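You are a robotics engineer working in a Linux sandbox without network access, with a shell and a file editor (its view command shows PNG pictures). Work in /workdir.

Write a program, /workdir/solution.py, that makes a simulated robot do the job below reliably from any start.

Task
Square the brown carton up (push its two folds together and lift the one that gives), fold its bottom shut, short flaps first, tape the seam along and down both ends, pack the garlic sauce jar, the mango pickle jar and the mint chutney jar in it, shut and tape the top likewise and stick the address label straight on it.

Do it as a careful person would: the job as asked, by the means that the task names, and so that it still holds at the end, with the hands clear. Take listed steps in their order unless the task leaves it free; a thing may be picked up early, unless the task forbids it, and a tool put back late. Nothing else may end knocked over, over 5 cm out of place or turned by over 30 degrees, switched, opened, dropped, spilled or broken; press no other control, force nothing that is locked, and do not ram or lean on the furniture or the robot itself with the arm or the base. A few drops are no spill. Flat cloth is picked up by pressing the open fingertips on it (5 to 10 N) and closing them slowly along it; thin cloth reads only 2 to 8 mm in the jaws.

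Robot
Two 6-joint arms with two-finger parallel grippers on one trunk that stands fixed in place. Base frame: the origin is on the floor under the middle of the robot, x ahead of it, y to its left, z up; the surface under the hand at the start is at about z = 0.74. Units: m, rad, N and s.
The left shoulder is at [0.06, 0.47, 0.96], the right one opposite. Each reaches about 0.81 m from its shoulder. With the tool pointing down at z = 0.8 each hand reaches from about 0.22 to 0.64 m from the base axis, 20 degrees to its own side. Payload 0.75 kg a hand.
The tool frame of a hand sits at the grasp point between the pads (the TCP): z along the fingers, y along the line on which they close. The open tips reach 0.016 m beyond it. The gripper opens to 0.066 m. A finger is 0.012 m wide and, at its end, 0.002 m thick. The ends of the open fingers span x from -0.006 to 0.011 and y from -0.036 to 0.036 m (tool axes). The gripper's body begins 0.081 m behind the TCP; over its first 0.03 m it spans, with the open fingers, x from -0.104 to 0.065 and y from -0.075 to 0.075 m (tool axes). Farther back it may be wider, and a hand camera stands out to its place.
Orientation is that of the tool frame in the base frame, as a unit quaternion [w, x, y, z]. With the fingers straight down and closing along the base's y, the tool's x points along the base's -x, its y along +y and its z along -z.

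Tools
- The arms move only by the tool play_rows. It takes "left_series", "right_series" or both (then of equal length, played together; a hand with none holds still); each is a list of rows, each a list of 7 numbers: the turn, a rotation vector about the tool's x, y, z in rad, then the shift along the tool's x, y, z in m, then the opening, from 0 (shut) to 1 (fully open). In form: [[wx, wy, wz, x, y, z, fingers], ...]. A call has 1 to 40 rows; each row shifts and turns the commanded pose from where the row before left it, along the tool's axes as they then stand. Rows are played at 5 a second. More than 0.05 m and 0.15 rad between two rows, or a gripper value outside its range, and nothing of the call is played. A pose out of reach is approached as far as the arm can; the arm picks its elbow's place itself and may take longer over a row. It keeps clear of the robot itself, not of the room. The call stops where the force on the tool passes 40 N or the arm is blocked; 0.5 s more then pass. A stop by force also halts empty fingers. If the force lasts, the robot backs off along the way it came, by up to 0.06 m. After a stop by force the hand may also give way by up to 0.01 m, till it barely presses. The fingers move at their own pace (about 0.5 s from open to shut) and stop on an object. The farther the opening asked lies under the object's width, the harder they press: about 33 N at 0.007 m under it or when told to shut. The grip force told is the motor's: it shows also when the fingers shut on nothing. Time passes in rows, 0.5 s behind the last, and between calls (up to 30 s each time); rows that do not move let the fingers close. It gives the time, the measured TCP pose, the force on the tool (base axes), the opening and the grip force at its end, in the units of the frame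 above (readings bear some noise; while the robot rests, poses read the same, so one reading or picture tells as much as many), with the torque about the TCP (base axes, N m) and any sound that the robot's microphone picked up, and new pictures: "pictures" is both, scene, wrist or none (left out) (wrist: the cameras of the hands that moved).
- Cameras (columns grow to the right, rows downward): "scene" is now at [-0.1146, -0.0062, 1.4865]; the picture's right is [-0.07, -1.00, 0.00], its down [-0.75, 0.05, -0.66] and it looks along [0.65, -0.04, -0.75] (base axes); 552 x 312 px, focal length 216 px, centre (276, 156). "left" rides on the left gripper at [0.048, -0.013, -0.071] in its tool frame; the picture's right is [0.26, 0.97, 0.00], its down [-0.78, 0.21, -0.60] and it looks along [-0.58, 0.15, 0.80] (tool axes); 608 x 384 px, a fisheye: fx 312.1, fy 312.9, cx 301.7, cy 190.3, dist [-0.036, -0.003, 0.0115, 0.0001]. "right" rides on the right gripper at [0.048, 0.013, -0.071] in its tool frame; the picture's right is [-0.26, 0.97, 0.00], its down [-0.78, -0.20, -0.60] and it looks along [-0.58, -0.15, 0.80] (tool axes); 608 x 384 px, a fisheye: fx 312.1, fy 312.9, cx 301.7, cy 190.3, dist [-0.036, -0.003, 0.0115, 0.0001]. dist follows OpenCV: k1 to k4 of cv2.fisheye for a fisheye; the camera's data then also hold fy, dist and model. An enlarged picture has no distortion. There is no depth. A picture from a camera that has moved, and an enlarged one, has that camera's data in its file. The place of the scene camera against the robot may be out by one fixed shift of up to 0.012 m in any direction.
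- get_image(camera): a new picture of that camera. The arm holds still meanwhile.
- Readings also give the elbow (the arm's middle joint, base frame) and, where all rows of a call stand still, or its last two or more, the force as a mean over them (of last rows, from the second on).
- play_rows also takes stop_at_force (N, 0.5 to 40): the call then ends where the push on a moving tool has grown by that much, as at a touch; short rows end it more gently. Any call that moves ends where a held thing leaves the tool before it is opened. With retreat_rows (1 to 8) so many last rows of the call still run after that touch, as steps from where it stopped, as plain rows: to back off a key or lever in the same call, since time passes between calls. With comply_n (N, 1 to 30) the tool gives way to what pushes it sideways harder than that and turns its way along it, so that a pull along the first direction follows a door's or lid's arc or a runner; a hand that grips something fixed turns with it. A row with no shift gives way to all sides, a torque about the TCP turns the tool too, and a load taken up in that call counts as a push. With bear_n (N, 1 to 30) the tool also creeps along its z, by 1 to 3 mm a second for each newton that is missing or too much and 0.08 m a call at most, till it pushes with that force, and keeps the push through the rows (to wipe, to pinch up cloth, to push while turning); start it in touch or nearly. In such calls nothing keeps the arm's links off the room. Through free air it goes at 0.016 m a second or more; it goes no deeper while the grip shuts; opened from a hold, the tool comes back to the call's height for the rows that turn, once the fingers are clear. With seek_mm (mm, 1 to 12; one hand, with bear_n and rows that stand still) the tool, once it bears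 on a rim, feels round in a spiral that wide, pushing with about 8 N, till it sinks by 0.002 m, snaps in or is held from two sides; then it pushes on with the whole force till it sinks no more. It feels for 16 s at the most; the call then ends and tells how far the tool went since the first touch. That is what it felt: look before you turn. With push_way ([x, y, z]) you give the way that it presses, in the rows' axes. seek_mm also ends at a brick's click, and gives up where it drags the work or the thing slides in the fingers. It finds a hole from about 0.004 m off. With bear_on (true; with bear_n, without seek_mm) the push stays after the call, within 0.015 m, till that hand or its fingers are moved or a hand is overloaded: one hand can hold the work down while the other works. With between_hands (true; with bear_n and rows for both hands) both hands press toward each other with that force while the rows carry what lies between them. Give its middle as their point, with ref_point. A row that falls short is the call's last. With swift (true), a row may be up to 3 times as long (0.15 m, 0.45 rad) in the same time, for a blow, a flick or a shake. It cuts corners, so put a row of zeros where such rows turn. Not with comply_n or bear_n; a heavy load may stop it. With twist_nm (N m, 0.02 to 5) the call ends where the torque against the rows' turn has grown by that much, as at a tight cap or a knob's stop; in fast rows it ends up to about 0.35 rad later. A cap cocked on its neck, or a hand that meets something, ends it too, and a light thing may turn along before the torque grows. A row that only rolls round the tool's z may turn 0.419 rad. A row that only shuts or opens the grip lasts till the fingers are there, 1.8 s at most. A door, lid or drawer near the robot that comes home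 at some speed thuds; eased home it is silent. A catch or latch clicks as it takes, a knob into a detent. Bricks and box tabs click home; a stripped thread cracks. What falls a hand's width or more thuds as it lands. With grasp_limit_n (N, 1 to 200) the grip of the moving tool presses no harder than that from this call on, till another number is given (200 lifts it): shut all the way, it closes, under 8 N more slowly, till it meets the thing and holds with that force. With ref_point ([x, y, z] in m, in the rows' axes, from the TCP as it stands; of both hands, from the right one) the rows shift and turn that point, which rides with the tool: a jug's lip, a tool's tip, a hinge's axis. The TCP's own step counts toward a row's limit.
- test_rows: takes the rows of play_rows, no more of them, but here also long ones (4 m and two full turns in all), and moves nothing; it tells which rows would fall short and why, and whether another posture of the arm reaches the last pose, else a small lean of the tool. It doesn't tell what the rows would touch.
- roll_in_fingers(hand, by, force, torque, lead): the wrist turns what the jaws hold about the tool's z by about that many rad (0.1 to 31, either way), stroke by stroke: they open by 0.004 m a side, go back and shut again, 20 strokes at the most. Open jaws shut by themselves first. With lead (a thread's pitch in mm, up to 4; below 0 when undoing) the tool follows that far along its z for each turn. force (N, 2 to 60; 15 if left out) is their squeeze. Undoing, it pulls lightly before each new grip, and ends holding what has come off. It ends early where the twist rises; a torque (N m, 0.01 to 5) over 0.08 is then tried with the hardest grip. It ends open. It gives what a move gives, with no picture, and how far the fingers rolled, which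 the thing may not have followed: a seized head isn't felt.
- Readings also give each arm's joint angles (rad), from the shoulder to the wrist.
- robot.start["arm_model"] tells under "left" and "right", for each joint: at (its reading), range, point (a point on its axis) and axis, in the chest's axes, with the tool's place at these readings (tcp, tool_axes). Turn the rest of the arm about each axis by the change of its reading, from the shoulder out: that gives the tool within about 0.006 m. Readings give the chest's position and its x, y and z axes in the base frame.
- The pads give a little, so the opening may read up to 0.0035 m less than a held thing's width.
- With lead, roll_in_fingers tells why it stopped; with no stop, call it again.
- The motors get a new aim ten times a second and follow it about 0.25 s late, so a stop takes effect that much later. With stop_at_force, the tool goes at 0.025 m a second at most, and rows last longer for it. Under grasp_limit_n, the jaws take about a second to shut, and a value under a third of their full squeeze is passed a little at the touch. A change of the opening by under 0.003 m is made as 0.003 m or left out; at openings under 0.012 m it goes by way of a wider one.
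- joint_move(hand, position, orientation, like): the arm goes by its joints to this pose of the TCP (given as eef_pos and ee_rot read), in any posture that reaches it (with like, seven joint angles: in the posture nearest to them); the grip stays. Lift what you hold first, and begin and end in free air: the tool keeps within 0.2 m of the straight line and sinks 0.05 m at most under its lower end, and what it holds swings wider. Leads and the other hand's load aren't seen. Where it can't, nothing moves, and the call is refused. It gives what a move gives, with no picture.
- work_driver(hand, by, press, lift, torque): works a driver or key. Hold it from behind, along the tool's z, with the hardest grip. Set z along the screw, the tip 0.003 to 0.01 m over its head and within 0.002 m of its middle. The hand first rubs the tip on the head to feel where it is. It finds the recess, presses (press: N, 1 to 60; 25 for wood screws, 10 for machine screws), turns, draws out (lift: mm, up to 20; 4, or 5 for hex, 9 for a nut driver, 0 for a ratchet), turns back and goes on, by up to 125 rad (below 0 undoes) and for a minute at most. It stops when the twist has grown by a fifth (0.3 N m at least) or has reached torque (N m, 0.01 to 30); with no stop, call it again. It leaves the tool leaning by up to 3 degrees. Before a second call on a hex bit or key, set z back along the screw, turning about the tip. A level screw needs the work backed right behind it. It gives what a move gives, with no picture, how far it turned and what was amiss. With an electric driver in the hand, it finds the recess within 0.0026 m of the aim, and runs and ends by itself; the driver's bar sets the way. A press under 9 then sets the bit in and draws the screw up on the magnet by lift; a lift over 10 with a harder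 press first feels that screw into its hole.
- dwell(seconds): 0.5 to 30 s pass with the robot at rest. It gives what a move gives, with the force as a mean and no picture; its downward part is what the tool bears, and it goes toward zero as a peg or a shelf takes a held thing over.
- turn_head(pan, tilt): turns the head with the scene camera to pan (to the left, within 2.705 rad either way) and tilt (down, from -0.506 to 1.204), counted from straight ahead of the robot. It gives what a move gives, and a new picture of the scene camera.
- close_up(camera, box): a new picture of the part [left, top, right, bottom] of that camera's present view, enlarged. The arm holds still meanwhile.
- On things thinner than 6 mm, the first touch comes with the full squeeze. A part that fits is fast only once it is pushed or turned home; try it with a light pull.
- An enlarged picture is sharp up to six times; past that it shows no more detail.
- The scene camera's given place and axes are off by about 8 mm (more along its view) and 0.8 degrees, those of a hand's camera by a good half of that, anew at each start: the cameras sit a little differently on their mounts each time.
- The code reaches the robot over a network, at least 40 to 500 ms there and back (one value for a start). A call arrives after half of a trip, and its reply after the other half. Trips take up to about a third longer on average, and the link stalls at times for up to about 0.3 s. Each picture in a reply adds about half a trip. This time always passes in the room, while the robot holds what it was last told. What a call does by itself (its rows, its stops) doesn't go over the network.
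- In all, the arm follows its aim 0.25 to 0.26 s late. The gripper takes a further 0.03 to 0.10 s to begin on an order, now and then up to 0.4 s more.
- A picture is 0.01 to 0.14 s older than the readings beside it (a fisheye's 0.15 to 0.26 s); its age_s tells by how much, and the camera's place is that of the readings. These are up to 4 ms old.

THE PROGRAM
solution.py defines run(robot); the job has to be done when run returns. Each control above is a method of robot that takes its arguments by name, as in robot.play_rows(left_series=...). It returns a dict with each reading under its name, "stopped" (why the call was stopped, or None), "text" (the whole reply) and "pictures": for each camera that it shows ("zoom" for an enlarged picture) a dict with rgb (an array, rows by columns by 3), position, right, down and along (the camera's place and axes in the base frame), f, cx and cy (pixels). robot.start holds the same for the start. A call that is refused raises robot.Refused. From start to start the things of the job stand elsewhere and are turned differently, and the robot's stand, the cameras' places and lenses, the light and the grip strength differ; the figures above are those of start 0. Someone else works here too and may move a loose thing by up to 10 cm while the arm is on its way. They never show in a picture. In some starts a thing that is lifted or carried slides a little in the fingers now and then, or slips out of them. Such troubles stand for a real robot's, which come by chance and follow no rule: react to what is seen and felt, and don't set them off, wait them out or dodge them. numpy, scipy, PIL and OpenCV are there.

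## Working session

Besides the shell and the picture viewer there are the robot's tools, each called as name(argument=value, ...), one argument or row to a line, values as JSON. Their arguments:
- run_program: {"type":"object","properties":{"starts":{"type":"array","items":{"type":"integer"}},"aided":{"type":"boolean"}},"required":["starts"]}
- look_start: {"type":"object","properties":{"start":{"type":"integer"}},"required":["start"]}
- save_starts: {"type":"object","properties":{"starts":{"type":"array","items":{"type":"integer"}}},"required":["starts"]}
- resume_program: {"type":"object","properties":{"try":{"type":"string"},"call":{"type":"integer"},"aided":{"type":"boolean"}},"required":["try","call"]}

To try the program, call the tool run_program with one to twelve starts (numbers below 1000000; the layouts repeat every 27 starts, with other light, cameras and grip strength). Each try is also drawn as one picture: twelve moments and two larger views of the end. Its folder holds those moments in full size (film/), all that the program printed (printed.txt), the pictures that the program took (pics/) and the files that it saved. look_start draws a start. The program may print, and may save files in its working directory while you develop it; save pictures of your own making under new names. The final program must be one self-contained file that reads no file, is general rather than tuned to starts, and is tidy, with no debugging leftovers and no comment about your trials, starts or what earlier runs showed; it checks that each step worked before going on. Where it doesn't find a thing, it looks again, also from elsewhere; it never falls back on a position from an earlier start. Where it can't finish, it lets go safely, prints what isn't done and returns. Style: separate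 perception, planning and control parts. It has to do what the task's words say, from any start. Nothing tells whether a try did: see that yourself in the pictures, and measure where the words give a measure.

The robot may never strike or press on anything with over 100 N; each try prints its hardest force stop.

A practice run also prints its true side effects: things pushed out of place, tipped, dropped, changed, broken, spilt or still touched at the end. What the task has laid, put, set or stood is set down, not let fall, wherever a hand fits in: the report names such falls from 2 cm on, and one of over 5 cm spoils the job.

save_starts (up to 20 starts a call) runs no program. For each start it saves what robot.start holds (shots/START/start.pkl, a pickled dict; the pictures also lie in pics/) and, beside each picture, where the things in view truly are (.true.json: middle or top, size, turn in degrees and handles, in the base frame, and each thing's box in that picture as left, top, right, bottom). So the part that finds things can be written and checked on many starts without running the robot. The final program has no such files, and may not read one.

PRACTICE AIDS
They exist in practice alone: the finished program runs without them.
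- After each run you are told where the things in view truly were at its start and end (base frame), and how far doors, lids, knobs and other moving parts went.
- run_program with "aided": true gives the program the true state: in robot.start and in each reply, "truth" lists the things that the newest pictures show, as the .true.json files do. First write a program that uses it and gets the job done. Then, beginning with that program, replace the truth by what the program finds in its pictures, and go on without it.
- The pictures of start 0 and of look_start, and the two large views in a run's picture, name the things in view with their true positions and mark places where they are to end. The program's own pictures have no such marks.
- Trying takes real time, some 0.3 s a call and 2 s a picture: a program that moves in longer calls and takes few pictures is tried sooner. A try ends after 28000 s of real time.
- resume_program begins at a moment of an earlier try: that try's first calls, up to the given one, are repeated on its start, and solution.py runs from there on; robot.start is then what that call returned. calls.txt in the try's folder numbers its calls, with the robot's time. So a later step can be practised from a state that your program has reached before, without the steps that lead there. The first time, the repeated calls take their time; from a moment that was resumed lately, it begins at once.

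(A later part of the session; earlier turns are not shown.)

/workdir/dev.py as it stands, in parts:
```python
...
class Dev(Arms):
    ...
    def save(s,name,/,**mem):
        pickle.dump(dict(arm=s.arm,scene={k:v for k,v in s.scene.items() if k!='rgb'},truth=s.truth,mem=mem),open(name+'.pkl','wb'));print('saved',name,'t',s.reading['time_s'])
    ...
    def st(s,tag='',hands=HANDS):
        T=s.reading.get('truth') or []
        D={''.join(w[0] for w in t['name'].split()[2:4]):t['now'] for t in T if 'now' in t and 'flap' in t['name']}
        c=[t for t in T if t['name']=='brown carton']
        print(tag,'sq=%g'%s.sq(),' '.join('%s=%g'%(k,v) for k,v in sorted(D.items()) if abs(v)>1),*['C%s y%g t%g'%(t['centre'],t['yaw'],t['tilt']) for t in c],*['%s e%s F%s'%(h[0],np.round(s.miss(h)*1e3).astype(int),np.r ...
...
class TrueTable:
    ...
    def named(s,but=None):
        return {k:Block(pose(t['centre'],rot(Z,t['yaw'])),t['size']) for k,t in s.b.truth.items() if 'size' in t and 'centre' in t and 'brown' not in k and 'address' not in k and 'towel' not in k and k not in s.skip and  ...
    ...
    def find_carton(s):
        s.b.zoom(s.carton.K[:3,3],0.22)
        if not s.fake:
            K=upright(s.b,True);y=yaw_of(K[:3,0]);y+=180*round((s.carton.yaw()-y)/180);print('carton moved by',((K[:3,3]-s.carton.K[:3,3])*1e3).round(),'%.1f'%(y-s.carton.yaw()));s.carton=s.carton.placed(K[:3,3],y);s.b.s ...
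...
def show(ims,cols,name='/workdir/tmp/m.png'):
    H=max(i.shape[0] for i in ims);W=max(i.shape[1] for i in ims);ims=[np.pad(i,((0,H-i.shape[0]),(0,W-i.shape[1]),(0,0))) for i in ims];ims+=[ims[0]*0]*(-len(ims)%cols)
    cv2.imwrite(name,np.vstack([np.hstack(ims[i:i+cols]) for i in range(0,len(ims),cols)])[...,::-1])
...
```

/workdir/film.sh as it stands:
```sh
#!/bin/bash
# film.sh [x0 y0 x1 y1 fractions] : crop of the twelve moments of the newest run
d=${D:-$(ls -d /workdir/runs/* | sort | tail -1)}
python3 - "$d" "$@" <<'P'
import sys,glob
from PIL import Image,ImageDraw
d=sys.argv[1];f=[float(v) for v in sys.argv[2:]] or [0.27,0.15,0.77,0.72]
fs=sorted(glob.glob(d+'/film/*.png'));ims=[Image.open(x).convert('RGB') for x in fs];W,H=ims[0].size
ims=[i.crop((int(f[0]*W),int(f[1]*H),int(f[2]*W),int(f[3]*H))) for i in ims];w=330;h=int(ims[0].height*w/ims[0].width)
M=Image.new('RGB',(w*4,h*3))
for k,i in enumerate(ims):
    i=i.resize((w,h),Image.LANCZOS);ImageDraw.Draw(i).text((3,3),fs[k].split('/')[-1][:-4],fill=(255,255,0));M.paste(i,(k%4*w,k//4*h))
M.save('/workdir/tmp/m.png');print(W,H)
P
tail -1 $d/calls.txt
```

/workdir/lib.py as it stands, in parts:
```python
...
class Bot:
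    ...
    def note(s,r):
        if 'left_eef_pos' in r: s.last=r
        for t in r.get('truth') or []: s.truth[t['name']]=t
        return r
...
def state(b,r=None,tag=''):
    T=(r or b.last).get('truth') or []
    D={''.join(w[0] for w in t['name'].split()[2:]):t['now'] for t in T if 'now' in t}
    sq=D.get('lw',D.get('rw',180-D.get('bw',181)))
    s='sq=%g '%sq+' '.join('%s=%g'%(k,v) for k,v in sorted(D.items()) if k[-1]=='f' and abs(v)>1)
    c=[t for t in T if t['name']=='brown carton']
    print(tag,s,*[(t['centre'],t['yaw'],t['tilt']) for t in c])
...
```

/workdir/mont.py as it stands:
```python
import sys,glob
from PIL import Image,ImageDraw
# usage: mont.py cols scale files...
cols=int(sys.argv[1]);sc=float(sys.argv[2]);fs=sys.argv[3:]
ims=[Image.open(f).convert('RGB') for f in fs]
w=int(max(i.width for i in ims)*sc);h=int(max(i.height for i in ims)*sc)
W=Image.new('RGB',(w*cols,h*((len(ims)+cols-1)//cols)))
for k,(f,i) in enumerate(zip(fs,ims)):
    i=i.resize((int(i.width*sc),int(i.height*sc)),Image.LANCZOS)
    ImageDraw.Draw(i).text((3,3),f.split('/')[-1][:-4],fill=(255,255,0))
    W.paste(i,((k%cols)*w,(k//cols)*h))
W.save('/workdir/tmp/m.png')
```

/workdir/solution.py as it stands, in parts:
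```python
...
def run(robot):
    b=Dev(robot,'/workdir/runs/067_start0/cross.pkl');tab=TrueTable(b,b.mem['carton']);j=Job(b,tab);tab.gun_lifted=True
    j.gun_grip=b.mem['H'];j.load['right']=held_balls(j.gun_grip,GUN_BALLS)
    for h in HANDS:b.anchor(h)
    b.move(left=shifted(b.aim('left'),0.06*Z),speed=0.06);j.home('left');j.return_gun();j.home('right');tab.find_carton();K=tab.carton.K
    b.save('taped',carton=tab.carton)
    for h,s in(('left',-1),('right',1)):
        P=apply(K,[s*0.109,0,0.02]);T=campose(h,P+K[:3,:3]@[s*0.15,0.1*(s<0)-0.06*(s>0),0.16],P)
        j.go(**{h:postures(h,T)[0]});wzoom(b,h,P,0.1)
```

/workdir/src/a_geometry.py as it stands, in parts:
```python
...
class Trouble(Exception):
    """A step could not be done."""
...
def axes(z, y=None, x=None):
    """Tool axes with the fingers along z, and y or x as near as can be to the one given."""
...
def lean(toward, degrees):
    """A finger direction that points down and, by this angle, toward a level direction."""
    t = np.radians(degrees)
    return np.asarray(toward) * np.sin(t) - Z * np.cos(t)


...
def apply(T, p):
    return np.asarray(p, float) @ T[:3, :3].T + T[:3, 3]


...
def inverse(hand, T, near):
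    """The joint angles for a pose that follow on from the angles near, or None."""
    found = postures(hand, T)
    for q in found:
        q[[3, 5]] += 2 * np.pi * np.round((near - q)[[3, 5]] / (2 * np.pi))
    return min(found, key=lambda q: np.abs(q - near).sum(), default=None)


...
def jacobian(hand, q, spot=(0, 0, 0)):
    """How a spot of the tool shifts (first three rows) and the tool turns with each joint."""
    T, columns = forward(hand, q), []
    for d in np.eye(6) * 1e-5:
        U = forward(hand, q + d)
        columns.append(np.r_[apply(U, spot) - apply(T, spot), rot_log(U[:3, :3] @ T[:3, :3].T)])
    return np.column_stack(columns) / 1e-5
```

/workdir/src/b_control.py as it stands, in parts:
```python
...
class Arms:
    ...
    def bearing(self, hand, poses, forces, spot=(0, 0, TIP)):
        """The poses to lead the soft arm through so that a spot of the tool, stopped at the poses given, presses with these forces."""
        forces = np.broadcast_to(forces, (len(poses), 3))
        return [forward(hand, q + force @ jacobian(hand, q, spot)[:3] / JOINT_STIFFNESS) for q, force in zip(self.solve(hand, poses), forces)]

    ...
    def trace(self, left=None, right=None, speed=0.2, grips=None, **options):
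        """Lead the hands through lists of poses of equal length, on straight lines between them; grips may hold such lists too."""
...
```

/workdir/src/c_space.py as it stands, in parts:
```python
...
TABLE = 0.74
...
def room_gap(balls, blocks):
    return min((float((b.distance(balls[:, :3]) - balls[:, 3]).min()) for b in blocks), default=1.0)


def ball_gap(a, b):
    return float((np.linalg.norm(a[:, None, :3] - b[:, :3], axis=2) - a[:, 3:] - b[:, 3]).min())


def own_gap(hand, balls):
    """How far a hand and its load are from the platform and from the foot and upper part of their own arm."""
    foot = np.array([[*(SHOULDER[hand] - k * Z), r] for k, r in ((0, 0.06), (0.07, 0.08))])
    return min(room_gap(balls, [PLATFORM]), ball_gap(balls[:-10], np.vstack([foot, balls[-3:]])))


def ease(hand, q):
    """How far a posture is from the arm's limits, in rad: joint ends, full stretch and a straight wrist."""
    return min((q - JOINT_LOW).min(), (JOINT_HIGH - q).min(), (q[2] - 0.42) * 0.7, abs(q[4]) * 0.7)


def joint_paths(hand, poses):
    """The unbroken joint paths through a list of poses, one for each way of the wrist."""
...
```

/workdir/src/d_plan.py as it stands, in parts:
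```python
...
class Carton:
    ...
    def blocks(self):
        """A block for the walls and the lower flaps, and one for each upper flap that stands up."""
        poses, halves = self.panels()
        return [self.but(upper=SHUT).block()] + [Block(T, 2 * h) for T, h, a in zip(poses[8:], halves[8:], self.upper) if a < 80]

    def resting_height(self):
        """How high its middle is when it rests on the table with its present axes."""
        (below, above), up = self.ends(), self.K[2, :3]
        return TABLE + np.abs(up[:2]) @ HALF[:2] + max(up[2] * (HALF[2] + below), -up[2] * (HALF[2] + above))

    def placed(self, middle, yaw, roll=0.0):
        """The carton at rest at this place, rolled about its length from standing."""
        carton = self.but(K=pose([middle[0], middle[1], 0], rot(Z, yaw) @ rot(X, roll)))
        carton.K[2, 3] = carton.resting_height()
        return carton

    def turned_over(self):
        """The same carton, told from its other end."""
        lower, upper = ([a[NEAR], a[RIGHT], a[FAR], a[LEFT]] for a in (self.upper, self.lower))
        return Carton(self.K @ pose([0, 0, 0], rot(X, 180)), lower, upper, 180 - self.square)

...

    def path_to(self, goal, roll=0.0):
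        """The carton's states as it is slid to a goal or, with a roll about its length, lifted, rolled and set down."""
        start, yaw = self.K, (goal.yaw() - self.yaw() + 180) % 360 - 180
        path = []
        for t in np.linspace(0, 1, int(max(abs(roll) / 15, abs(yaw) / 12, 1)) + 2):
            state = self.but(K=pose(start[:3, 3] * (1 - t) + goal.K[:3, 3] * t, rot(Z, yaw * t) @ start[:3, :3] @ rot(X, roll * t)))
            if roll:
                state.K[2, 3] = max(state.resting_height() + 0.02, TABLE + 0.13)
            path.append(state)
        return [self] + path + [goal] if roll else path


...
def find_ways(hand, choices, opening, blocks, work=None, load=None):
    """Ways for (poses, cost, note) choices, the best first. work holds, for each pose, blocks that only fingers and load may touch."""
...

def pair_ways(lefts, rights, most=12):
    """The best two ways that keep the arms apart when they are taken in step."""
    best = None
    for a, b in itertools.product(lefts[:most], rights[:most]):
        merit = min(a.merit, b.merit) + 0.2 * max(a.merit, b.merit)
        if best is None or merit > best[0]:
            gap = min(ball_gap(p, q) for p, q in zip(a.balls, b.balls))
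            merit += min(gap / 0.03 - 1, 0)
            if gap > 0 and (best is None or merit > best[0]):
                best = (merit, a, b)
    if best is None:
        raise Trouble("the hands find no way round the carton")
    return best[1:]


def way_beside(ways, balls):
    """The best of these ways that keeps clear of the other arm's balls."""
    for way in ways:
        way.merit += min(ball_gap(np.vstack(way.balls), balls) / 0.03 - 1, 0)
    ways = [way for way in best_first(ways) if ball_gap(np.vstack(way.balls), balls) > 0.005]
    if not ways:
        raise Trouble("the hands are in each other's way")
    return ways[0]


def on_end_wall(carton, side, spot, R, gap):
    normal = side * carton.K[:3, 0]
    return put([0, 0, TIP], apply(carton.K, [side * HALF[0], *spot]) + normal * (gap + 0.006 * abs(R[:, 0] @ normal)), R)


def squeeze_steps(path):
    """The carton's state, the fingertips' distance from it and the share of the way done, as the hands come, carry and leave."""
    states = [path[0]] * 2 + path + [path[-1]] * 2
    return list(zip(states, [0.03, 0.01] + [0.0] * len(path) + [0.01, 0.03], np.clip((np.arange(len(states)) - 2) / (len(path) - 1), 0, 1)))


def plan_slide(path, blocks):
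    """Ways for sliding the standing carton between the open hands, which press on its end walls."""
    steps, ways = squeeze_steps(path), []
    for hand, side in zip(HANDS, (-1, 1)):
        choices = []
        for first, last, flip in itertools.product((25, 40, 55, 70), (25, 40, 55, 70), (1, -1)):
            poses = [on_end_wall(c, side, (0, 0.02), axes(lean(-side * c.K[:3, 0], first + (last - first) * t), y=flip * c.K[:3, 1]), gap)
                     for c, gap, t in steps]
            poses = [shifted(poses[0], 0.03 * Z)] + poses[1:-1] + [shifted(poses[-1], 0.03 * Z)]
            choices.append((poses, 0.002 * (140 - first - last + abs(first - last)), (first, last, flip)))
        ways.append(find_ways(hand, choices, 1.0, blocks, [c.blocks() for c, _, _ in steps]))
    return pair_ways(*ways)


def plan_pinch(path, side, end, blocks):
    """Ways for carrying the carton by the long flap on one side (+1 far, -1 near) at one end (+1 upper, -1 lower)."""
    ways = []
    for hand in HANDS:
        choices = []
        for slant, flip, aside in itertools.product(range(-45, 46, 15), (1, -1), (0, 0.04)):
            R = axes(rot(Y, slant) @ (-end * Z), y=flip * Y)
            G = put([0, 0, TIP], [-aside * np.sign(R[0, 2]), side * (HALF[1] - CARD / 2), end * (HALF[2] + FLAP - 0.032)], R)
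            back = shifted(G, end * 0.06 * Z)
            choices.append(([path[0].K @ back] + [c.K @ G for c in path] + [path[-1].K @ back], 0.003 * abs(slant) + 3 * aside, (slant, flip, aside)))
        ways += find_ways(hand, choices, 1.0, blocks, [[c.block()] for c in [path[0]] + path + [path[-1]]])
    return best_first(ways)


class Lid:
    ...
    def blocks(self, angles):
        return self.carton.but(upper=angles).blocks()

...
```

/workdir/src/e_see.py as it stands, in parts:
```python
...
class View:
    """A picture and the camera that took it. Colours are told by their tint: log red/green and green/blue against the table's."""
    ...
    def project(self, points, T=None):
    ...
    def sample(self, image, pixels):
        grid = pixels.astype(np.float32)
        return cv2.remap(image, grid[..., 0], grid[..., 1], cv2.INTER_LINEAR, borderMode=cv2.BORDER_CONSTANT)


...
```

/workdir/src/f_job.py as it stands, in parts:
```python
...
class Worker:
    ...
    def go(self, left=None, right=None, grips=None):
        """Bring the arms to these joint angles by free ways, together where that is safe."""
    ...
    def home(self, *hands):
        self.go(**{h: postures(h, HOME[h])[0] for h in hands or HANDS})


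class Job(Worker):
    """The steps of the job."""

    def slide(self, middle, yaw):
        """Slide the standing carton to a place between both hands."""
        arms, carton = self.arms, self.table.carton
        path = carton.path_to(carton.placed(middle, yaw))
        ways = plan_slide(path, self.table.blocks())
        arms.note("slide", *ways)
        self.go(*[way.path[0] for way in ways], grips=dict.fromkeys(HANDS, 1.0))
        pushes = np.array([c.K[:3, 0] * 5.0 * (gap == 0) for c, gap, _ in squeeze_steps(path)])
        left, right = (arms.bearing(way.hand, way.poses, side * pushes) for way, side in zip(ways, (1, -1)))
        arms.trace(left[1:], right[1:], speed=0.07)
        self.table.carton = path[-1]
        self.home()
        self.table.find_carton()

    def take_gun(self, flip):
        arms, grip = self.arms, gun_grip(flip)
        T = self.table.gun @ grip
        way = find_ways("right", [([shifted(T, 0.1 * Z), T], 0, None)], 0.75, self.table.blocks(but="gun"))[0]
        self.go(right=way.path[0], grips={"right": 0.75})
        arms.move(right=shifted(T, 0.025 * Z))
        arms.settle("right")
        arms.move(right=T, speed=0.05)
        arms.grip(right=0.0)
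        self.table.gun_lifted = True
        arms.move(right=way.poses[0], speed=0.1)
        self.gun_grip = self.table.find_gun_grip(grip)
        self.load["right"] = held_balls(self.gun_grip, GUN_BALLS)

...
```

resume_program(
  try="067_start0",
  call=187,
  aided=true,
)

```text
start 0: the program ran to its end; ended at 372 s after 18 calls; force stops 0; side effects: none; picture: runs/068_start0/film.png
truly, at the start (base frame, m): brown carton middle [0.442, -0.068, 0.742], turned -69.0 degrees; garlic sauce jar middle [0.42, 0.348, 0.782], turned -90.0 degrees; brown carton inside top [0.401, -0.085, 0.813], turned -69.0 degrees; mango pickle jar middle [0.42, 0.268, 0.782], turned -90.0 degrees; mint chutney jar middle [0.42, 0.188, 0.782], turned -90.0 degrees; address label middle [0.56, 0.224, 0.815], turned -101.0 degrees; brown carton left bottom flap middle [0.353, -0.066, 0.748], turned to 0.0 degrees (shut 90.0, open 0.0); brown carton front bottom flap middle [0.362, -0.1, 0.742], turned to 0.0 degrees (shut 90.0, open 0.0); brown carton left wall middle [0.429, -0.036, 0.748], turned to 2.0 degrees (shut 90.0, open 0.0); brown carton left top flap middle [0.506, -0.006, 0.748], turned to 0.0 degrees (shut 90.0, open 0.0); brown carton front top flap middle [0.523, -0.037, 0.742], turned to 0.0 degrees (shut 90.0, open 0.0); brown carton back bottom flap middle [0.413, -0.23, 0.751], turned to 0.0 degrees (shut 90.0, open 0.0); brown carton back wall middle [0.493, -0.199, 0.751], turned to 178.0 degrees (shut 90.0, open 0.0); preserves board middle [0.42, 0.268, 0.744], turned -90.0 degrees; brown carton back top flap middle [0.574, -0.167, 0.751], turned to 0.0 degrees (shut 90.0, open 0.0); label feeder middle [0.592, 0.217, 0.777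], turned -101.0 degrees
truly, at the end (base frame, m): brown carton middle [0.352, -0.171, 0.861], turned -42.0 degrees; garlic sauce jar middle [0.42, 0.348, 0.782], turned -90.0 degrees; brown carton inside top [0.399, -0.117, 0.906], turned -42.0 degrees; mango pickle jar middle [0.42, 0.268, 0.782], turned -90.0 degrees; mint chutney jar middle [0.42, 0.188, 0.782], turned -90.0 degrees; address label middle [0.56, 0.224, 0.815], turned -101.0 degrees; brown carton right bottom flap middle [0.456, -0.165, 0.908], turned to 90.0 degrees (shut 90.0, open 0.0); brown carton right wall middle [0.482, -0.19, 0.861], turned to 87.6 degrees (shut 90.0, open 0.0); brown carton left bottom flap middle [0.347, -0.073, 0.908], turned to 90.0 degrees (shut 90.0, open 0.0); brown carton left wall middle [0.322, -0.048, 0.861], turned to 87.6 degrees (shut 90.0, open 0.0); brown carton back bottom flap middle [0.428, -0.094, 0.912], turned to 90.3 degrees (shut 90.0, open 0.0); brown carton front bottom flap middle [0.376, -0.144, 0.912], turned to 90.2 degrees (shut 90.0, open 0.0); brown carton right top flap middle [0.481, -0.19, 0.779], turned to -0.0 degrees (shut 90.0, open 0.0); brown carton left top flap middle [0.322, -0.048, 0.779], turned to 0.0 degrees (shut 90.0, open 0.0); brown carton back wall middle [0.451, -0.067, 0.861], turned to 92.4 degrees (shut 90.0, open 0.0); red tape gun middle [0.486, -0.479, 0.769], turned 13.0 degrees
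truly, parts that move: brown carton left bottom flap turns from 90 (shut) to 0 (open) degrees: 0 at the start, 0 to 90 on the way, 90 at the end; brown carton front bottom flap turns from 90 (shut) to 0 (open) degrees: 0 at the start, 0 to 90.3 on the way, 90.2 at the end; brown carton left wall turns from 90 (shut) to 0 (open) degrees: 2 at the start, 2 to 87.6 on the way, 87.6 at the end; brown carton left top flap turns from 90 (shut) to 0 (open) degrees: 0 at the start, 0 to 0 on the way, 0 at the end; brown carton front top flap turns from 90 (shut) to 0 (open) degrees: 0 at the start, 0 to 0.8 on the way, 0.7 at the end; brown carton back bottom flap turns from 90 (shut) to 0 (open) degrees: 0 at the start, 0 to 90.3 on the way, 90.3 at the end; brown carton back wall turns from 90 (shut) to 0 (open) degrees: 178 at the start, 92.4 to 178 on the way, 92.4 at the end; brown carton back top flap turns from 90 (shut) to 0 (open) degrees: 0 at the start, 0 to 0.6 on the way, 0.6 at the end
H [-0.0377 -0.0136 -0.0136] [ 0.6072  0.0038 -0.7945] [-0.0034 -1.     -0.0074] beta 37.4
carton moved by [-0.  0. -1.] 0.0
    sq=87.6 bb=90.3 fb=90.2 lb=90 rb=90 C[0.352, -0.171, 0.861] y-42 t90
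saved taped t 363.7
```

```bash
cd /workdir; ls runs/068_start0/pics | tail -14 | tr '\n' ' '; python3 mont.py 3 0.75 $(ls runs/068_start0/pics/*zoom.png | tail -3)
```

```text
229_zoom.json 229_zoom.png 235_zoom.json 235_zoom.png 243_zoom.json 243_zoom.png 245_left.json 245_left.png 246_zoom.json 246_zoom.png 248_right.json 248_right.png 249_zoom.json 249_zoom.png 
```

View /workdir/tmp/m.png

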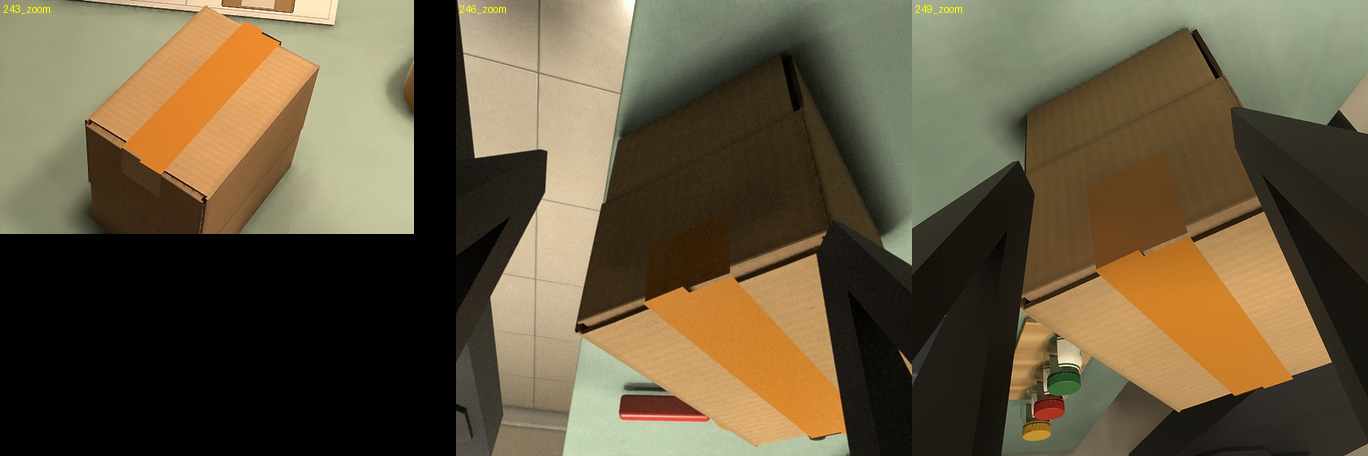

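```bash
cd /workdir; cat > tmp/g2.py <<'E'
import sys,glob,json
sys.path.insert(0,'/workdir')
from dev import *
from PIL import Image
d=pickle.load(open('/workdir/runs/068_start0/taped.pkl','rb'));K=d['mem']['carton'].K
ims=[]
for f,s in(('246',-1),('249',1),('243',-1)):
    c=json.load(open(f'/workdir/runs/068_start0/pics/{f}_zoom.json'));c['rgb']=np.array(Image.open(f'/workdir/runs/068_start0/pics/{f}_zoom.png').convert('RGB'))
    if f=='246':print(c.keys() )
    c=c.get('camera',c) if 'position' not in c else c
    v=View(c,table_tint=np.zeros(2))
    y,z=np.meshgrid(np.arange(-90,90)*1e-3,np.arange(30,-120,-1)*1e-3)
    P=apply(K,np.stack([y*0+s*HALF[0],y,z+HALF[2]],-1));im=v.sample(v.rgb,v.project(P));im=cv2.resize(np.clip(im*2.0,0,255).astype(np.uint8),None,fx=2.5,fy=2.5)
    for k in range(30,-120,-10):im[int((30-k)*2.5),:12 if k else 40]=255
    ims.append(im)
show(ims,3)
E
python3 tmp/g2.py
```

```text
dict_keys(['position', 'right', 'down', 'along', 'f', 'cx', 'cy', 'age_s', 'rgb'])
```

View /workdir/tmp/m.png

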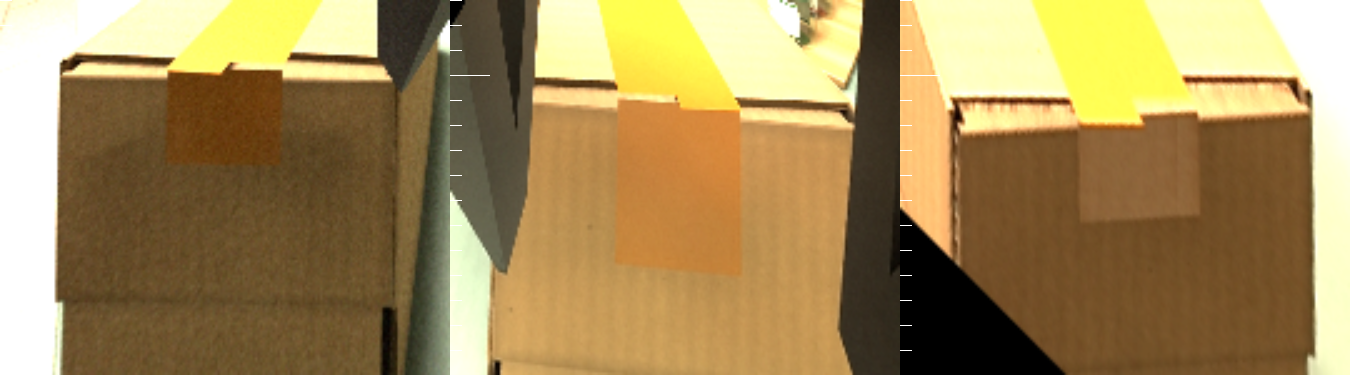

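```bash
cd /workdir
cat > tmp/g3.py <<'E'
import sys
sys.path.insert(0,'/workdir')
from dev import *
d=pickle.load(open('/workdir/runs/067_start0/cross.pkl','rb'));H=d['mem']['H'];lid=Lid(d['mem']['carton']);q=d['arm']['right'].aim
sp=lambda p:apply(np.linalg.inv(H),p)
for x,z,psi in((-0.135,-0.03,35),(-0.135,-0.015,20),(-0.18,0.06,50),(-0.03,0.02,55),(0.1,0.024,90),(0.135,-0.04,122)):
    T=lid.T@put(ROLLER,[x,0,z],rot(Y,psi)@np.column_stack([X,Z,-Y]))@H;q=inverse('right',T,q)
    for com in([0,0,0],[0.02,0,0]):
        tau=jacobian('right',q,sp(com))[:3].T@[0,0,-4.0];dq=tau/JOINT_STIFFNESS
        print(psi,com,(lid.T[:3,:3].T@jacobian('right',q,sp(ROLLER))[:3]@dq*1e3).round(1),tau.round(2),end=' ')
    J=lid.T[:3,:3].T@jacobian('right',q,sp(ROLLER))[:3];print('\n   mm/N',np.diag(J@np.diag(1/JOINT_STIFFNESS)@J.T).round(4)*1e3)
E
python3 tmp/g3.py
```

```text
35 [0, 0, 0] [-1.4 -2.  -6.5] [ 0.    1.95  1.15  0.75 -0.29  0.15] 35 [0.02, 0, 0] [-1.9 -1.9 -7. ] [ 0.    1.9   1.1   0.8  -0.32  0.2 ] 
   mm/N [2.3 1.1 2.2]
20 [0, 0, 0] [-0.9 -1.4 -6.9] [ 0.    1.98  1.03  0.77 -0.36  0.15] 20 [0.02, 0, 0] [-1.3 -1.3 -7.6] [ 0.    1.93  0.98  0.82 -0.39  0.21] 
   mm/N [1.7 1.1 2.7]
50 [0, 0, 0] [-2.  -2.  -6.2] [0.   1.99 1.32 0.74 0.07 0.14] 50 [0.02, 0, 0] [-2.5 -1.9 -6.4] [0.   1.96 1.28 0.78 0.05 0.18] 
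   mm/N [2.9 1.1 1.8]
55 [0, 0, 0] [-1.8 -2.3 -5.8] [0.   1.86 1.55 0.61 0.07 0.13] 55 [0.02, 0, 0] [-2.3 -2.2 -6. ] [0.   1.85 1.53 0.65 0.05 0.17] 
   mm/N [3.1 1.  1.6]
90 [0, 0, 0] [-1.8 -3.  -5.5] [ 0.    2.07  1.77 -0.18  0.48  0.06] 90 [0.02, 0, 0] [-1.8 -3.  -5.5] [ 0.    2.07  1.77 -0.18  0.48  0.06] 
   mm/N [3.5 1.1 1.4]
122 [0, 0, 0] [-0.1 -2.5 -5.4] [ 0.    2.16  1.38 -0.58 -0.06 -0.02] 122 [0.02, 0, 0] [ 0.2 -2.5 -5.7] [ 0.    2.13  1.35 -0.61 -0.08 -0.06] 
   mm/N [2.6 1.1 2.1]
```

```bash
cd /workdir; python3 - <<'E'
p='/workdir/src/d_plan.py';s=open(p).read()
s=s.replace("state.K[2, 3] = max(state.resting_height() + 0.02, TABLE + 0.13)","state.K[2, 3] = max(state.resting_height() + 0.02, TABLE + height)")
s=s.replace("def path_to(self, goal, roll=0.0):","def path_to(self, goal, roll=0.0, height=0.13):")
s=s.replace('''def plan_pinch(path''','''def plan_flip(path, blocks):
    """Ways for turning the carton over between its end walls: one open hand rolls it, the other's shut fingers are its pivot."""
    steps, spot = squeeze_steps(path), (0, -0.028)
    work = [c.blocks() for c, _, _ in steps]
    rolls, pivots = [], []
    for hand, side in zip(HANDS, (-1, 1)):
        rolling, resting = [], []
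        for first, last, flip in itertools.product((20, 30, 40), (20, 30, 40), (1, -1)):
            poses = []
            for c, gap, _ in steps:
                upright = c.K[2, 2]
                tilt = upright * (first if upright > 0 else last)
                poses.append(on_end_wall(c, side, spot, c.K[:3, :3] @ axes(lean(-side * X, 90 - tilt), y=flip * Y), gap))
            rolling.append((poses, 0.006 * (first + last), (first, last, flip)))
        for tilt, turn in itertools.product((20, 30, 40), (0, 90, 180, 270)):
            poses = [on_end_wall(c, side, spot, axes(lean(-side * c.K[:3, 0], 90 - tilt), x=Z) @ rot(Z, turn), gap) for c, gap, _ in steps]
            resting.append((poses, 0.012 * tilt, (tilt, turn)))
        rolls.append(find_ways(hand, rolling, 1.0, blocks, work))
        pivots.append(find_ways(hand, resting, 0.0, blocks, work))
    return best_pair([(rolls[0], pivots[1]), (pivots[0], rolls[1])])


def plan_pinch(path''')
old=s[s.index("def pair_ways("):s.index("def way_beside(")]
new='''def best_pair(choices, most=12):
    """Of pairs of lists of left and right ways, the best two ways that keep the arms apart when they are taken in step."""
    best = None
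    for a, b in itertools.chain(*(itertools.product(lefts[:most], rights[:most]) for lefts, rights in choices)):
        merit = min(a.merit, b.merit) + 0.2 * max(a.merit, b.merit)
        if best is None or merit > best[0]:
            gap = min(ball_gap(p, q) for p, q in zip(a.balls, b.balls))
            merit += min(gap / 0.03 - 1, 0)
            if gap > 0 and (best is None or merit > best[0]):
                best = (merit, a, b)
    if best is None:
        raise Trouble("the hands find no way round the carton")
    return best[1:]


'''
s=s.replace(old,new).replace("return pair_ways(*ways)","return best_pair([ways])")
open(p,'w').write(s)
E
cat > tmp/reach6.py <<'E'
import sys
sys.path.insert(0,'/workdir')
from dev import *
from multiprocessing import Pool
d=pickle.load(open('/workdir/runs/068_start0/taped.pkl','rb'))
class B: truth=d['truth'];robot=None
tab=TrueTable(B,None);blocks=tab.blocks();c=d['mem']['carton']
def f(a):
    x,y,yaw=a
    goal=c.turned_over().placed((x,y),yaw);goal=goal.turned_over()
    try:w=plan_flip(c.path_to(goal,-180,0.19),blocks)
    except Trouble:return '.'
    return '%s %.2f %s %.2f'%(w[0].note,w[0].merit,w[1].note,w[1].merit)
if __name__=='__main__':
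  print(c.K,c.lower,c.upper,list(tab.named()))
  with Pool(2) as P:
    for yaw in(-42,-70,-90,-110):
        for x in(0.36,0.42):
            print(yaw,x,' | '.join(P.map(f,[(x,y,yaw) for y in(-0.05,-0.1,-0.15)])))
E
time python3 tmp/reach6.py
```

```text
[[ 0.7481  0.6636  0.      0.4017]
 [-0.6636  0.7481  0.     -0.1191]
 [ 0.      0.      1.      0.861 ]
 [ 0.      0.      0.      1.    ]] (0, 0, 0, 0) (90, 90, 90, 90) ['garlic sauce jar', 'mango pickle jar', 'mint chutney jar', 'preserves board', 'label feeder', 'red tape gun', 'carton leaflet', 'folded white t-shirt', 'folded orange t-shirt']
-42 0.36 . | . | .
-42 0.42 . | . | .
-70 0.36 . | . | .
-70 0.42 (20, 40, 1) -0.05 (40, 90) -0.48 | . | .
-90 0.36 . | . | .
-90 0.42 . | . | .
-110 0.36 . | . | (40, 20, 1) -0.04 (40, 270) -0.48
-110 0.42 (40, 40, 1) -0.45 (40, 270) -0.48 | . | (40, 30, 1) -0.13 (40, 90) -0.48
real	0m6.425s
user	0m6.644s
sys	0m0.230s
```

```bash
cd /workdir; cat > tmp/dbg3.py <<'E'
import sys
sys.path.insert(0,'/workdir')
from dev import *
d=pickle.load(open('/workdir/runs/068_start0/taped.pkl','rb'))
class B: truth=d['truth'];robot=None
tab=TrueTable(B,None);blocks=tab.blocks();c0=d['mem']['carton'];names=list(tab.named())
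for c,goal in((c0,(0.38,-0.1,-90)),(c0.placed((0.38,-0.1),-90),(0.38,-0.1,-90)),(c0.placed((0.38,-0.1),-110),(0.38,-0.1,-110))):
  g=c.turned_over().placed(goal[:2],goal[2]).turned_over();path=c.path_to(g,-180,0.19);steps=squeeze_steps(path);spot=(0,-0.028);print(goal,len(steps))
  for hand,side in zip(HANDS,(-1,1)):
    ch=[]
    for flip in(1,-1):ch.append((('roll',flip),[on_end_wall(c,side,spot,c.K[:3,:3]@axes(lean(-side*X,90-30*c.K[2,2]),y=flip*Y),gap) for c,gap,_ in steps]))
    for turn in(0,90,180):ch.append((('piv',turn),[on_end_wall(c,side,spot,axes(lean(-side*c.K[:3,0],60),x=Z)@rot(Z,turn),gap) for c,gap,_ in steps]))
    for n,poses in ch:
        ps=joint_paths(hand,poses)
        if not ps:print('  ',hand,n,'no path')
        for p in ps:
            p=np.array(p);w=Way(hand,poses,p,1.0*(n[0]=='roll'),None,0,0);A=np.vstack(w.balls)
            gp={k.split()[-2][:5]:round(room_gap(A,[b]),3) for k,b in zip(names,blocks)};gp['own']=round(min(own_gap(hand,b) for b in w.balls),3)
            print('  ',hand,n,'q4',p[:,4].min().round(2),p[:,4].max().round(2),'ease %.2f'%min(ease(hand,q) for q in p),{k:v for k,v in gp.items() if v<0.03})
E
python3 tmp/dbg3.py
```

```text
(0.38, -0.1, -90) 20
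   left ('roll', 1) no path
   left ('roll', -1) no path
   left ('piv', 0) no path
   left ('piv', 90) q4 -0.77 -0.19 ease 0.13 {'chutn': -0.002, 'own': 0.013}
   left ('piv', 180) q4 -0.78 -0.19 ease 0.14 {'chutn': 0.002, 'own': 0.017}
   right ('roll', 1) no path
   right ('roll', -1) no path
   right ('piv', 0) no path
   right ('piv', 90) no path
   right ('piv', 180) no path
(0.38, -0.1, -90) 20
   left ('roll', 1) q4 0.54 1.23 ease 0.38 {'pickl': 0.023, 'chutn': -0.012}
   left ('roll', -1) q4 -1.23 -0.54 ease 0.38 {'pickl': 0.024, 'chutn': -0.009}
   left ('piv', 0) q4 0.69 0.78 ease 0.48 {'pickl': 0.023, 'chutn': -0.012}
   left ('piv', 0) q4 -0.78 -0.69 ease 0.48 {'pickl': 0.023, 'chutn': -0.012}
   left ('piv', 90) q4 0.68 0.77 ease 0.48 {'chutn': -0.002}
   left ('piv', 90) q4 -0.77 -0.68 ease 0.15 {'chutn': -0.002}
   left ('piv', 180) q4 0.69 0.78 ease 0.48 {'chutn': 0.002}
   left ('piv', 180) q4 -0.78 -0.69 ease 0.48 {'chutn': 0.002}
   right ('roll', 1) q4 -1.53 -0.96 ease 0.30 {'tape': 0.023}
   right ('roll', -1) q4 0.96 1.53 ease 0.48 {'tape': 0.017}
   right ('piv', 0) q4 1.01 1.1 ease 0.71 {'tape': 0.017}
   right ('piv', 0) q4 -1.1 -1.01 ease 0.43 {'tape': 0.017}
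   right ('piv', 90) q4 1.01 1.09 ease 0.44 {}
   right ('piv', 90) q4 -1.09 -1.01 ease 0.70 {}
   right ('piv', 180) q4 1.01 1.1 ease 0.43 {}
   right ('piv', 180) q4 -1.1 -1.01 ease 0.71 {}
(0.38, -0.1, -110) 20
   left ('roll', 1) q4 0.95 1.53 ease 0.31 {'chutn': 0.002, 'label': 0.014}
   left ('roll', -1) q4 -1.53 -0.95 ease 0.31 {'chutn': 0.004, 'label': 0.016}
   left ('piv', 0) q4 1.08 1.19 ease 0.34 {'chutn': 0.002, 'label': 0.014}
   left ('piv', 0) q4 -1.19 -1.08 ease 0.34 {'chutn': 0.002, 'label': 0.014}
   left ('piv', 90) q4 1.08 1.19 ease 0.34 {'chutn': 0.013}
   left ('piv', 180) q4 1.08 1.19 ease 0.34 {'chutn': 0.014}
   left ('piv', 180) q4 -1.19 -1.08 ease 0.34 {'chutn': 0.014}
   right ('roll', 1) q4 -1.46 -0.55 ease 0.17 {}
   right ('roll', -1) q4 0.55 1.46 ease 0.17 {}
   right ('piv', 0) q4 0.65 0.94 ease 0.45 {}
   right ('piv', 0) q4 -0.94 -0.65 ease 0.11 {}
   right ('piv', 90) q4 0.64 0.93 ease 0.45 {}
   right ('piv', 90) q4 -0.93 -0.64 ease 0.45 {}
   right ('piv', 180) q4 0.65 0.94 ease 0.11 {}
   right ('piv', 180) q4 -0.94 -0.65 ease 0.45 {}
```

```bash
cd /workdir; python3 - <<'E'
p='/workdir/src/d_plan.py';s=open(p).read()
s=s.replace("squeeze_steps(path), (0, -0.028)","squeeze_steps(path), (0, -0.033)")
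s=s.replace("0.006 * (first + last)","0.003 * (first + last)").replace("0.012 * tilt","0.006 * tilt").replace("itertools.product((20, 30, 40), (0, 90, 180, 270))","itertools.product((20, 30, 40, 50), (0, 90, 180, 270))")
open(p,'w').write(s)
p='/workdir/src/f_job.py';s=open(p).read()
old=s[s.index("    def slide("):s.index("    def take_gun(")]
new='''    def squeeze(self, path, ways, force):
        """Take the carton between both hands and lead it through these states."""
        arms = self.arms
        arms.note("squeeze", *ways)
        self.go(*[way.path[0] for way in ways], grips={way.hand: way.grips[0] for way in ways})
        pushes = np.array([c.K[:3, 0] * force * (gap == 0) for c, gap, _ in squeeze_steps(path)])
        left, right = (arms.bearing(way.hand, way.poses, side * pushes) for way, side in zip(ways, (1, -1)))
        arms.watch(left[1:], right[1:], speed=0.07)
        self.table.carton = path[-1]
        self.home()

    def slide(self, middle, yaw):
        """Slide the standing carton to a place between both hands."""
        path = self.table.carton.path_to(self.table.carton.placed(middle, yaw))
        self.squeeze(path, plan_slide(path, self.table.blocks()), 5.0)
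        self.table.find_carton()

    def flip(self):
        """Turn the standing carton over where it stands."""
        carton = self.table.carton
        path = carton.path_to(carton.placed(carton.K[:3, 3], carton.yaw(), 180), -180, 0.19)
        self.squeeze(path, plan_flip(path, self.table.blocks()), 10.0)
        self.table.carton = self.table.carton.turned_over()
        self.table.find_carton()

'''
open(p,'w').write(s.replace(old,new))
E
cat >> dev.py <<'E'
def _watch(b,left,right,speed):
    n=getattr(b,'chunk',99)
    for i in range(0,len(left),n):
        b.trace(left[i:i+n],right[i:i+n],speed=speed)
        if n<99:b.st(i)
Dev.watch=_watch
E
cat > solution.py <<'E'
import sys
sys.path.insert(0,'/workdir')
from dev import *
def run(robot):
    b=Dev(robot,'/workdir/runs/068_start0/taped.pkl');tab=TrueTable(b,b.mem['carton']);j=Job(b,tab);tab.skip=('folded white t-shirt', 'folded orange t-shirt')
    j.slide((0.38,-0.14),-100)
    b.save('slid',carton=tab.carton);b.chunk=2
    j.flip()
    b.save('flipped',carton=tab.carton)
E
python3 fake.py 0 runs/068_start0/taped.pkl | cut -c1-150; cat runs/068_start0/calls.txt | tail -8
```

```text
squeeze [((70, 70, 1), 1.0), ((25, 25, 1), 0.82)]
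saved slid t 15.9
squeeze [((20, 90), 0.88), ((40, 20, 1), 0.68)]
0 sq=87.6 bb=90.3 bt=1.2 fb=90.2 lb=90 rb=90 C[0.352, -0.171, 0.861] y-42 t90 l e[ 8 -4 -2] F[0 0 0] r e[5 3 2] F[0 0 0]
2 sq=87.6 bb=90.3 bt=1.2 fb=90.2 lb=90 rb=90 C[0.352, -0.171, 0.861] y-42 t90 l e[ 9 -4  0] F[0 0 0] r e[4 3 3] F[0 0 0]
4 sq=87.6 bb=90.3 bt=1.2 fb=90.2 lb=90 rb=90 C[0.352, -0.171, 0.861] y-42 t90 l e[ 9 -4  0] F[0 0 0] r e[5 2 3] F[0 0 0]
6 sq=87.6 bb=90.3 bt=1.2 fb=90.2 lb=90 rb=90 C[0.352, -0.171, 0.861] y-42 t90 l e[ 9 -5  0] F[0 0 0] r e[5 1 2] F[0 0 0]
8 sq=87.6 bb=90.3 bt=1.2 fb=90.2 lb=90 rb=90 C[0.352, -0.171, 0.861] y-42 t90 l e[ 9 -4  0] F[0 0 0] r e[5 1 2] F[0 0 0]
10 sq=87.6 bb=90.3 bt=1.2 fb=90.2 lb=90 rb=90 C[0.352, -0.171, 0.861] y-42 t90 l e[ 9 -4  1] F[0 0 0] r e[5 1 3] F[0 0 0]
12 sq=87.6 bb=90.3 bt=1.2 fb=90.2 lb=90 rb=90 C[0.352, -0.171, 0.861] y-42 t90 l e[ 9 -4  1] F[0 0 0] r e[5 2 4] F[0 0 0]
14 sq=87.6 bb=90.3 bt=1.2 fb=90.2 lb=90 rb=90 C[0.352, -0.171, 0.861] y-42 t90 l e[ 9 -4  1] F[0 0 0] r e[4 2 4] F[0 0 0]
16 sq=87.6 bb=90.3 bt=1.2 fb=90.2 lb=90 rb=90 C[0.352, -0.171, 0.861] y-42 t90 l e[ 8 -4 -2] F[0 0 0] r e[5 1 1] F[0 0 0]
18 sq=87.6 bb=90.3 bt=1.2 fb=90.2 lb=90 rb=90 C[0.352, -0.171, 0.861] y-42 t90 l e[ 9 -3 -2] F[0 0 0] r e[6 1 1] F[0 0 0]
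saved flipped t 47.7
dry run ok: t=48 calls=16
198 363.7 s play_rows
199 363.9 s close_up
200 367.2 s play_rows
201 367.4 s get_image
202 367.6 s close_up
203 371.8 s play_rows
204 371.9 s get_image
205 372.2 s close_up
```

resume_program(
  try="068_start0",
  call=199,
  aided=true,
)

```text
start 0: the program ran to its end; ended at 425 s after 23 calls; force stops 2, the hardest at 41 N; side effects: carton back bottom is still touched; picture: runs/069_start0/film.png
truly, at the start (base frame, m): brown carton middle [0.442, -0.068, 0.742], turned -69.0 degrees; garlic sauce jar middle [0.42, 0.348, 0.782], turned -90.0 degrees; brown carton inside top [0.401, -0.085, 0.813], turned -69.0 degrees; mango pickle jar middle [0.42, 0.268, 0.782], turned -90.0 degrees; mint chutney jar middle [0.42, 0.188, 0.782], turned -90.0 degrees; address label middle [0.56, 0.224, 0.815], turned -101.0 degrees; brown carton left bottom flap middle [0.353, -0.066, 0.748], turned to 0.0 degrees (shut 90.0, open 0.0); brown carton front bottom flap middle [0.362, -0.1, 0.742], turned to 0.0 degrees (shut 90.0, open 0.0); brown carton left wall middle [0.429, -0.036, 0.748], turned to 2.0 degrees (shut 90.0, open 0.0); brown carton left top flap middle [0.506, -0.006, 0.748], turned to 0.0 degrees (shut 90.0, open 0.0); brown carton front top flap middle [0.523, -0.037, 0.742], turned to 0.0 degrees (shut 90.0, open 0.0); brown carton back bottom flap middle [0.413, -0.23, 0.751], turned to 0.0 degrees (shut 90.0, open 0.0); brown carton back wall middle [0.493, -0.199, 0.751], turned to 178.0 degrees (shut 90.0, open 0.0); preserves board middle [0.42, 0.268, 0.744], turned -90.0 degrees; brown carton back top flap middle [0.574, -0.167, 0.751], turned to 0.0 degrees (shut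 90.0, open 0.0); label feeder middle [0.592, 0.217, 0.777], turned -101.0 degrees
truly, at the end (base frame, m): brown carton middle [0.179, 0.402, 0.959], turned -60.0 degrees; garlic sauce jar middle [0.42, 0.348, 0.782], turned -90.0 degrees; brown carton inside top [0.254, 0.382, 0.992], turned -60.0 degrees; mango pickle jar middle [0.42, 0.268, 0.782], turned -90.0 degrees; mint chutney jar middle [0.42, 0.188, 0.782], turned -90.0 degrees; address label middle [0.56, 0.224, 0.815], turned -101.0 degrees; brown carton left bottom flap middle [0.235, 0.411, 1.051], turned to 89.8 degrees (shut 90.0, open 0.0); brown carton left wall middle [0.221, 0.468, 1.058], turned to 87.6 degrees (shut 90.0, open 0.0); brown carton back bottom flap middle [0.291, 0.383, 0.996], turned to 90.1 degrees (shut 90.0, open 0.0); brown carton front bottom flap middle [0.221, 0.368, 0.99], turned to 90.1 degrees (shut 90.0, open 0.0); brown carton back wall middle [0.318, 0.435, 0.977], turned to 92.4 degrees (shut 90.0, open 0.0); brown carton left top flap middle [0.209, 0.538, 1.017], turned to 0.0 degrees (shut 90.0, open 0.0); brown carton back top flap middle [0.304, 0.509, 0.933], turned to 2.9 degrees (shut 90.0, open 0.0); brown carton front top flap middle [0.167, 0.475, 0.915], turned to -1.2 degrees (shut 90.0, open 0.0); striped tea towel middle [0.016, 0.63, 0.987], its own corners [[0.157, 0.637, 0.862], [-0.118, 0.643, 0.861], [-0.118, 0.621, 0.87], [0.156, 0.625, 0.869]], 6% lying open; preserves board middle [0.42, 0.268, 0.744], turned -90.0 degrees
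truly, parts that move: brown carton left bottom flap turns from 90 (shut) to 0 (open) degrees: 0 at the start, 0 to 90 on the way, 89.8 at the end; brown carton front bottom flap turns from 90 (shut) to 0 (open) degrees: 0 at the start, 0 to 90.2 on the way, 90.1 at the end; brown carton left wall turns from 90 (shut) to 0 (open) degrees: 2 at the start, 2 to 87.6 on the way, 87.6 at the end; brown carton left top flap turns from 90 (shut) to 0 (open) degrees: 0 at the start, 0 to 0 on the way, 0 at the end; brown carton front top flap turns from 90 (shut) to 0 (open) degrees: 0 at the start, -1.3 to 1.3 on the way, -1.2 at the end; brown carton back bottom flap turns from 90 (shut) to 0 (open) degrees: 0 at the start, 0 to 90.3 on the way, 90.1 at the end; brown carton back wall turns from 90 (shut) to 0 (open) degrees: 178 at the start, 92.4 to 178 on the way, 92.4 at the end; brown carton back top flap turns from 90 (shut) to 0 (open) degrees: 0 at the start, -2.3 to 2.9 on the way, 2.9 at the end
squeeze [((70, 70, 1), 1.0), ((25, 25, 1), 0.82)]
carton moved by [ 90. -10.  -1.] 5.5
    sq=87.6 bb=90.3 fb=90.2 lb=89.9 rb=89.9 C[0.399, -0.141, 0.861] y-94 t90
saved slid t 380.1
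squeeze [((30, 90), 0.82), ((40, 30, 1), 0.52)]
0 sq=87.6 bb=90.3 fb=90.2 lb=89.9 rb=89.9 C[0.399, -0.145, 0.862] y-92 t90 l e[19  7 -5] F[-18  24   5] r e[ 9 -9  0] F[-14 -14   4]
2 sq=87.6 bb=90.2 fb=90.2 lb=89.9 rb=89.9 C[0.409, -0.15, 0.861] y-89 t90 l e[21  8  0] F[22 -7 -4] r e[11 -5 10] F[-13  -8   7]
4 sq=87.6 bb=90.2 bt=-2.3 fb=90.2 lb=89.9 rb=89.9 C[0.393, -0.15, 0.86] y-87 t89 l e[20  8 -1] F[20 -6 -4] r e[14 -5 16] F[-8 -8 12]
6 sq=87.6 bb=90.2 fb=90.2 ft=1.3 lb=89.9 rb=89.9 C[0.378, -0.142, 0.861] y-88 t90 l e[ 8 -4  4] F[ 15 -10  -5] r e[5 2 4] F[5 1 1]
8 sq=87.6 bb=90.2 fb=90.2 ft=1.3 lb=89.9 rb=89.9 C[0.378, -0.141, 0.861] y-88 t90 l e[ 7 -4  3] F[ 2 -1 -6] r e[5 2 4] F[ 12   0 -10]
10 sq=87.6 bb=90.2 bt=-1.4 fb=90.2 lb=89.9 rb=89.9 C[0.378, -0.141, 0.861] y-88 t90 l e[ 8 -1  3] F[-10   7  -4] r e[5 3 6] F[11  1 -8]
12 sq=87.6 bb=90.2 bt=-1.4 fb=90.2 lb=89.9 rb=89.9 C[0.378, -0.141, 0.861] y-88 t90 l e[ 8 -2  2] F[-18  14  -1] r e[3 3 3] F[-2 -2 -8]
14 sq=87.6 bb=90.2 bt=-1.4 fb=90.2 lb=89.9 rb=89.9 C[0.378, -0.141, 0.861] y-88 t90 l e[ 8 -2  4] F[-20  14   0] r e[3 3 3] F[-14  -1  -1]
HALTED stopped in row 11 (left hand): the force on the tool passed its limit at 40 N (the readings are from after the stop); the commanded pose is now the me
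16 sq=87.6 bb=90.2 fb=90.2 ft=-1.1 lb=89.9 rb=89.9 C[0.394, -0.144, 0.863] y-88 t91 l e[0 0 0] F[-3  2  8] r e[0 0 0] F[ 1 -1  4]
HALTED stopped in row 8 (left hand): the force on the tool passed its limit at 41 N (the readings are from after the stop); the commanded pose is now the mea
18 sq=87.6 bb=90.2 fb=90.2 ft=-1.3 lb=89.9 rb=89.9 C[0.401, -0.131, 0.878] y-88 t93 l e[0 0 0] F[-4  1  8] r e[0 0 0] F[-1  0  4]
carton moved by [-222.  569.  175.] 34.6
    sq=87.6 bb=90.1 bt=2.9 fb=90.1 ft=-1.2 lb=89.8 rb=89.8 C[0.179, 0.402, 0.959] y-60 t81
saved flipped t 424.6
```

```bash
cd /workdir; ./film.sh 0.2 0.1 0.8 0.75; cat runs/069_start0/calls.txt | tail -24 | tr '\n' ';'
```

```text
640 400
222 424.8 s close_up
199 363.9 s close_up;200 368.9 s play_rows;201 374.2 s play_rows;202 380.1 s play_rows;203 380.2 s close_up;204 389.7 s play_rows;205 391.9 s play_rows;206 393.4 s play_rows;207 395.7 s play_rows;208 397.2 s play_rows;209 399.0 s play_rows;210 401.0 s play_rows;211 402.8 s play_rows;212 404.3 s play_rows;213 406.0 s play_rows;214 408.8 s play_rows;215 409.7 s joint_move;216 410.6 s joint_move;217 413.0 s play_rows;218 413.9 s joint_move;219 414.8 s joint_move;220 423.5 s play_rows;221 424.6 s play_rows;222 424.8 s close_up;
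```

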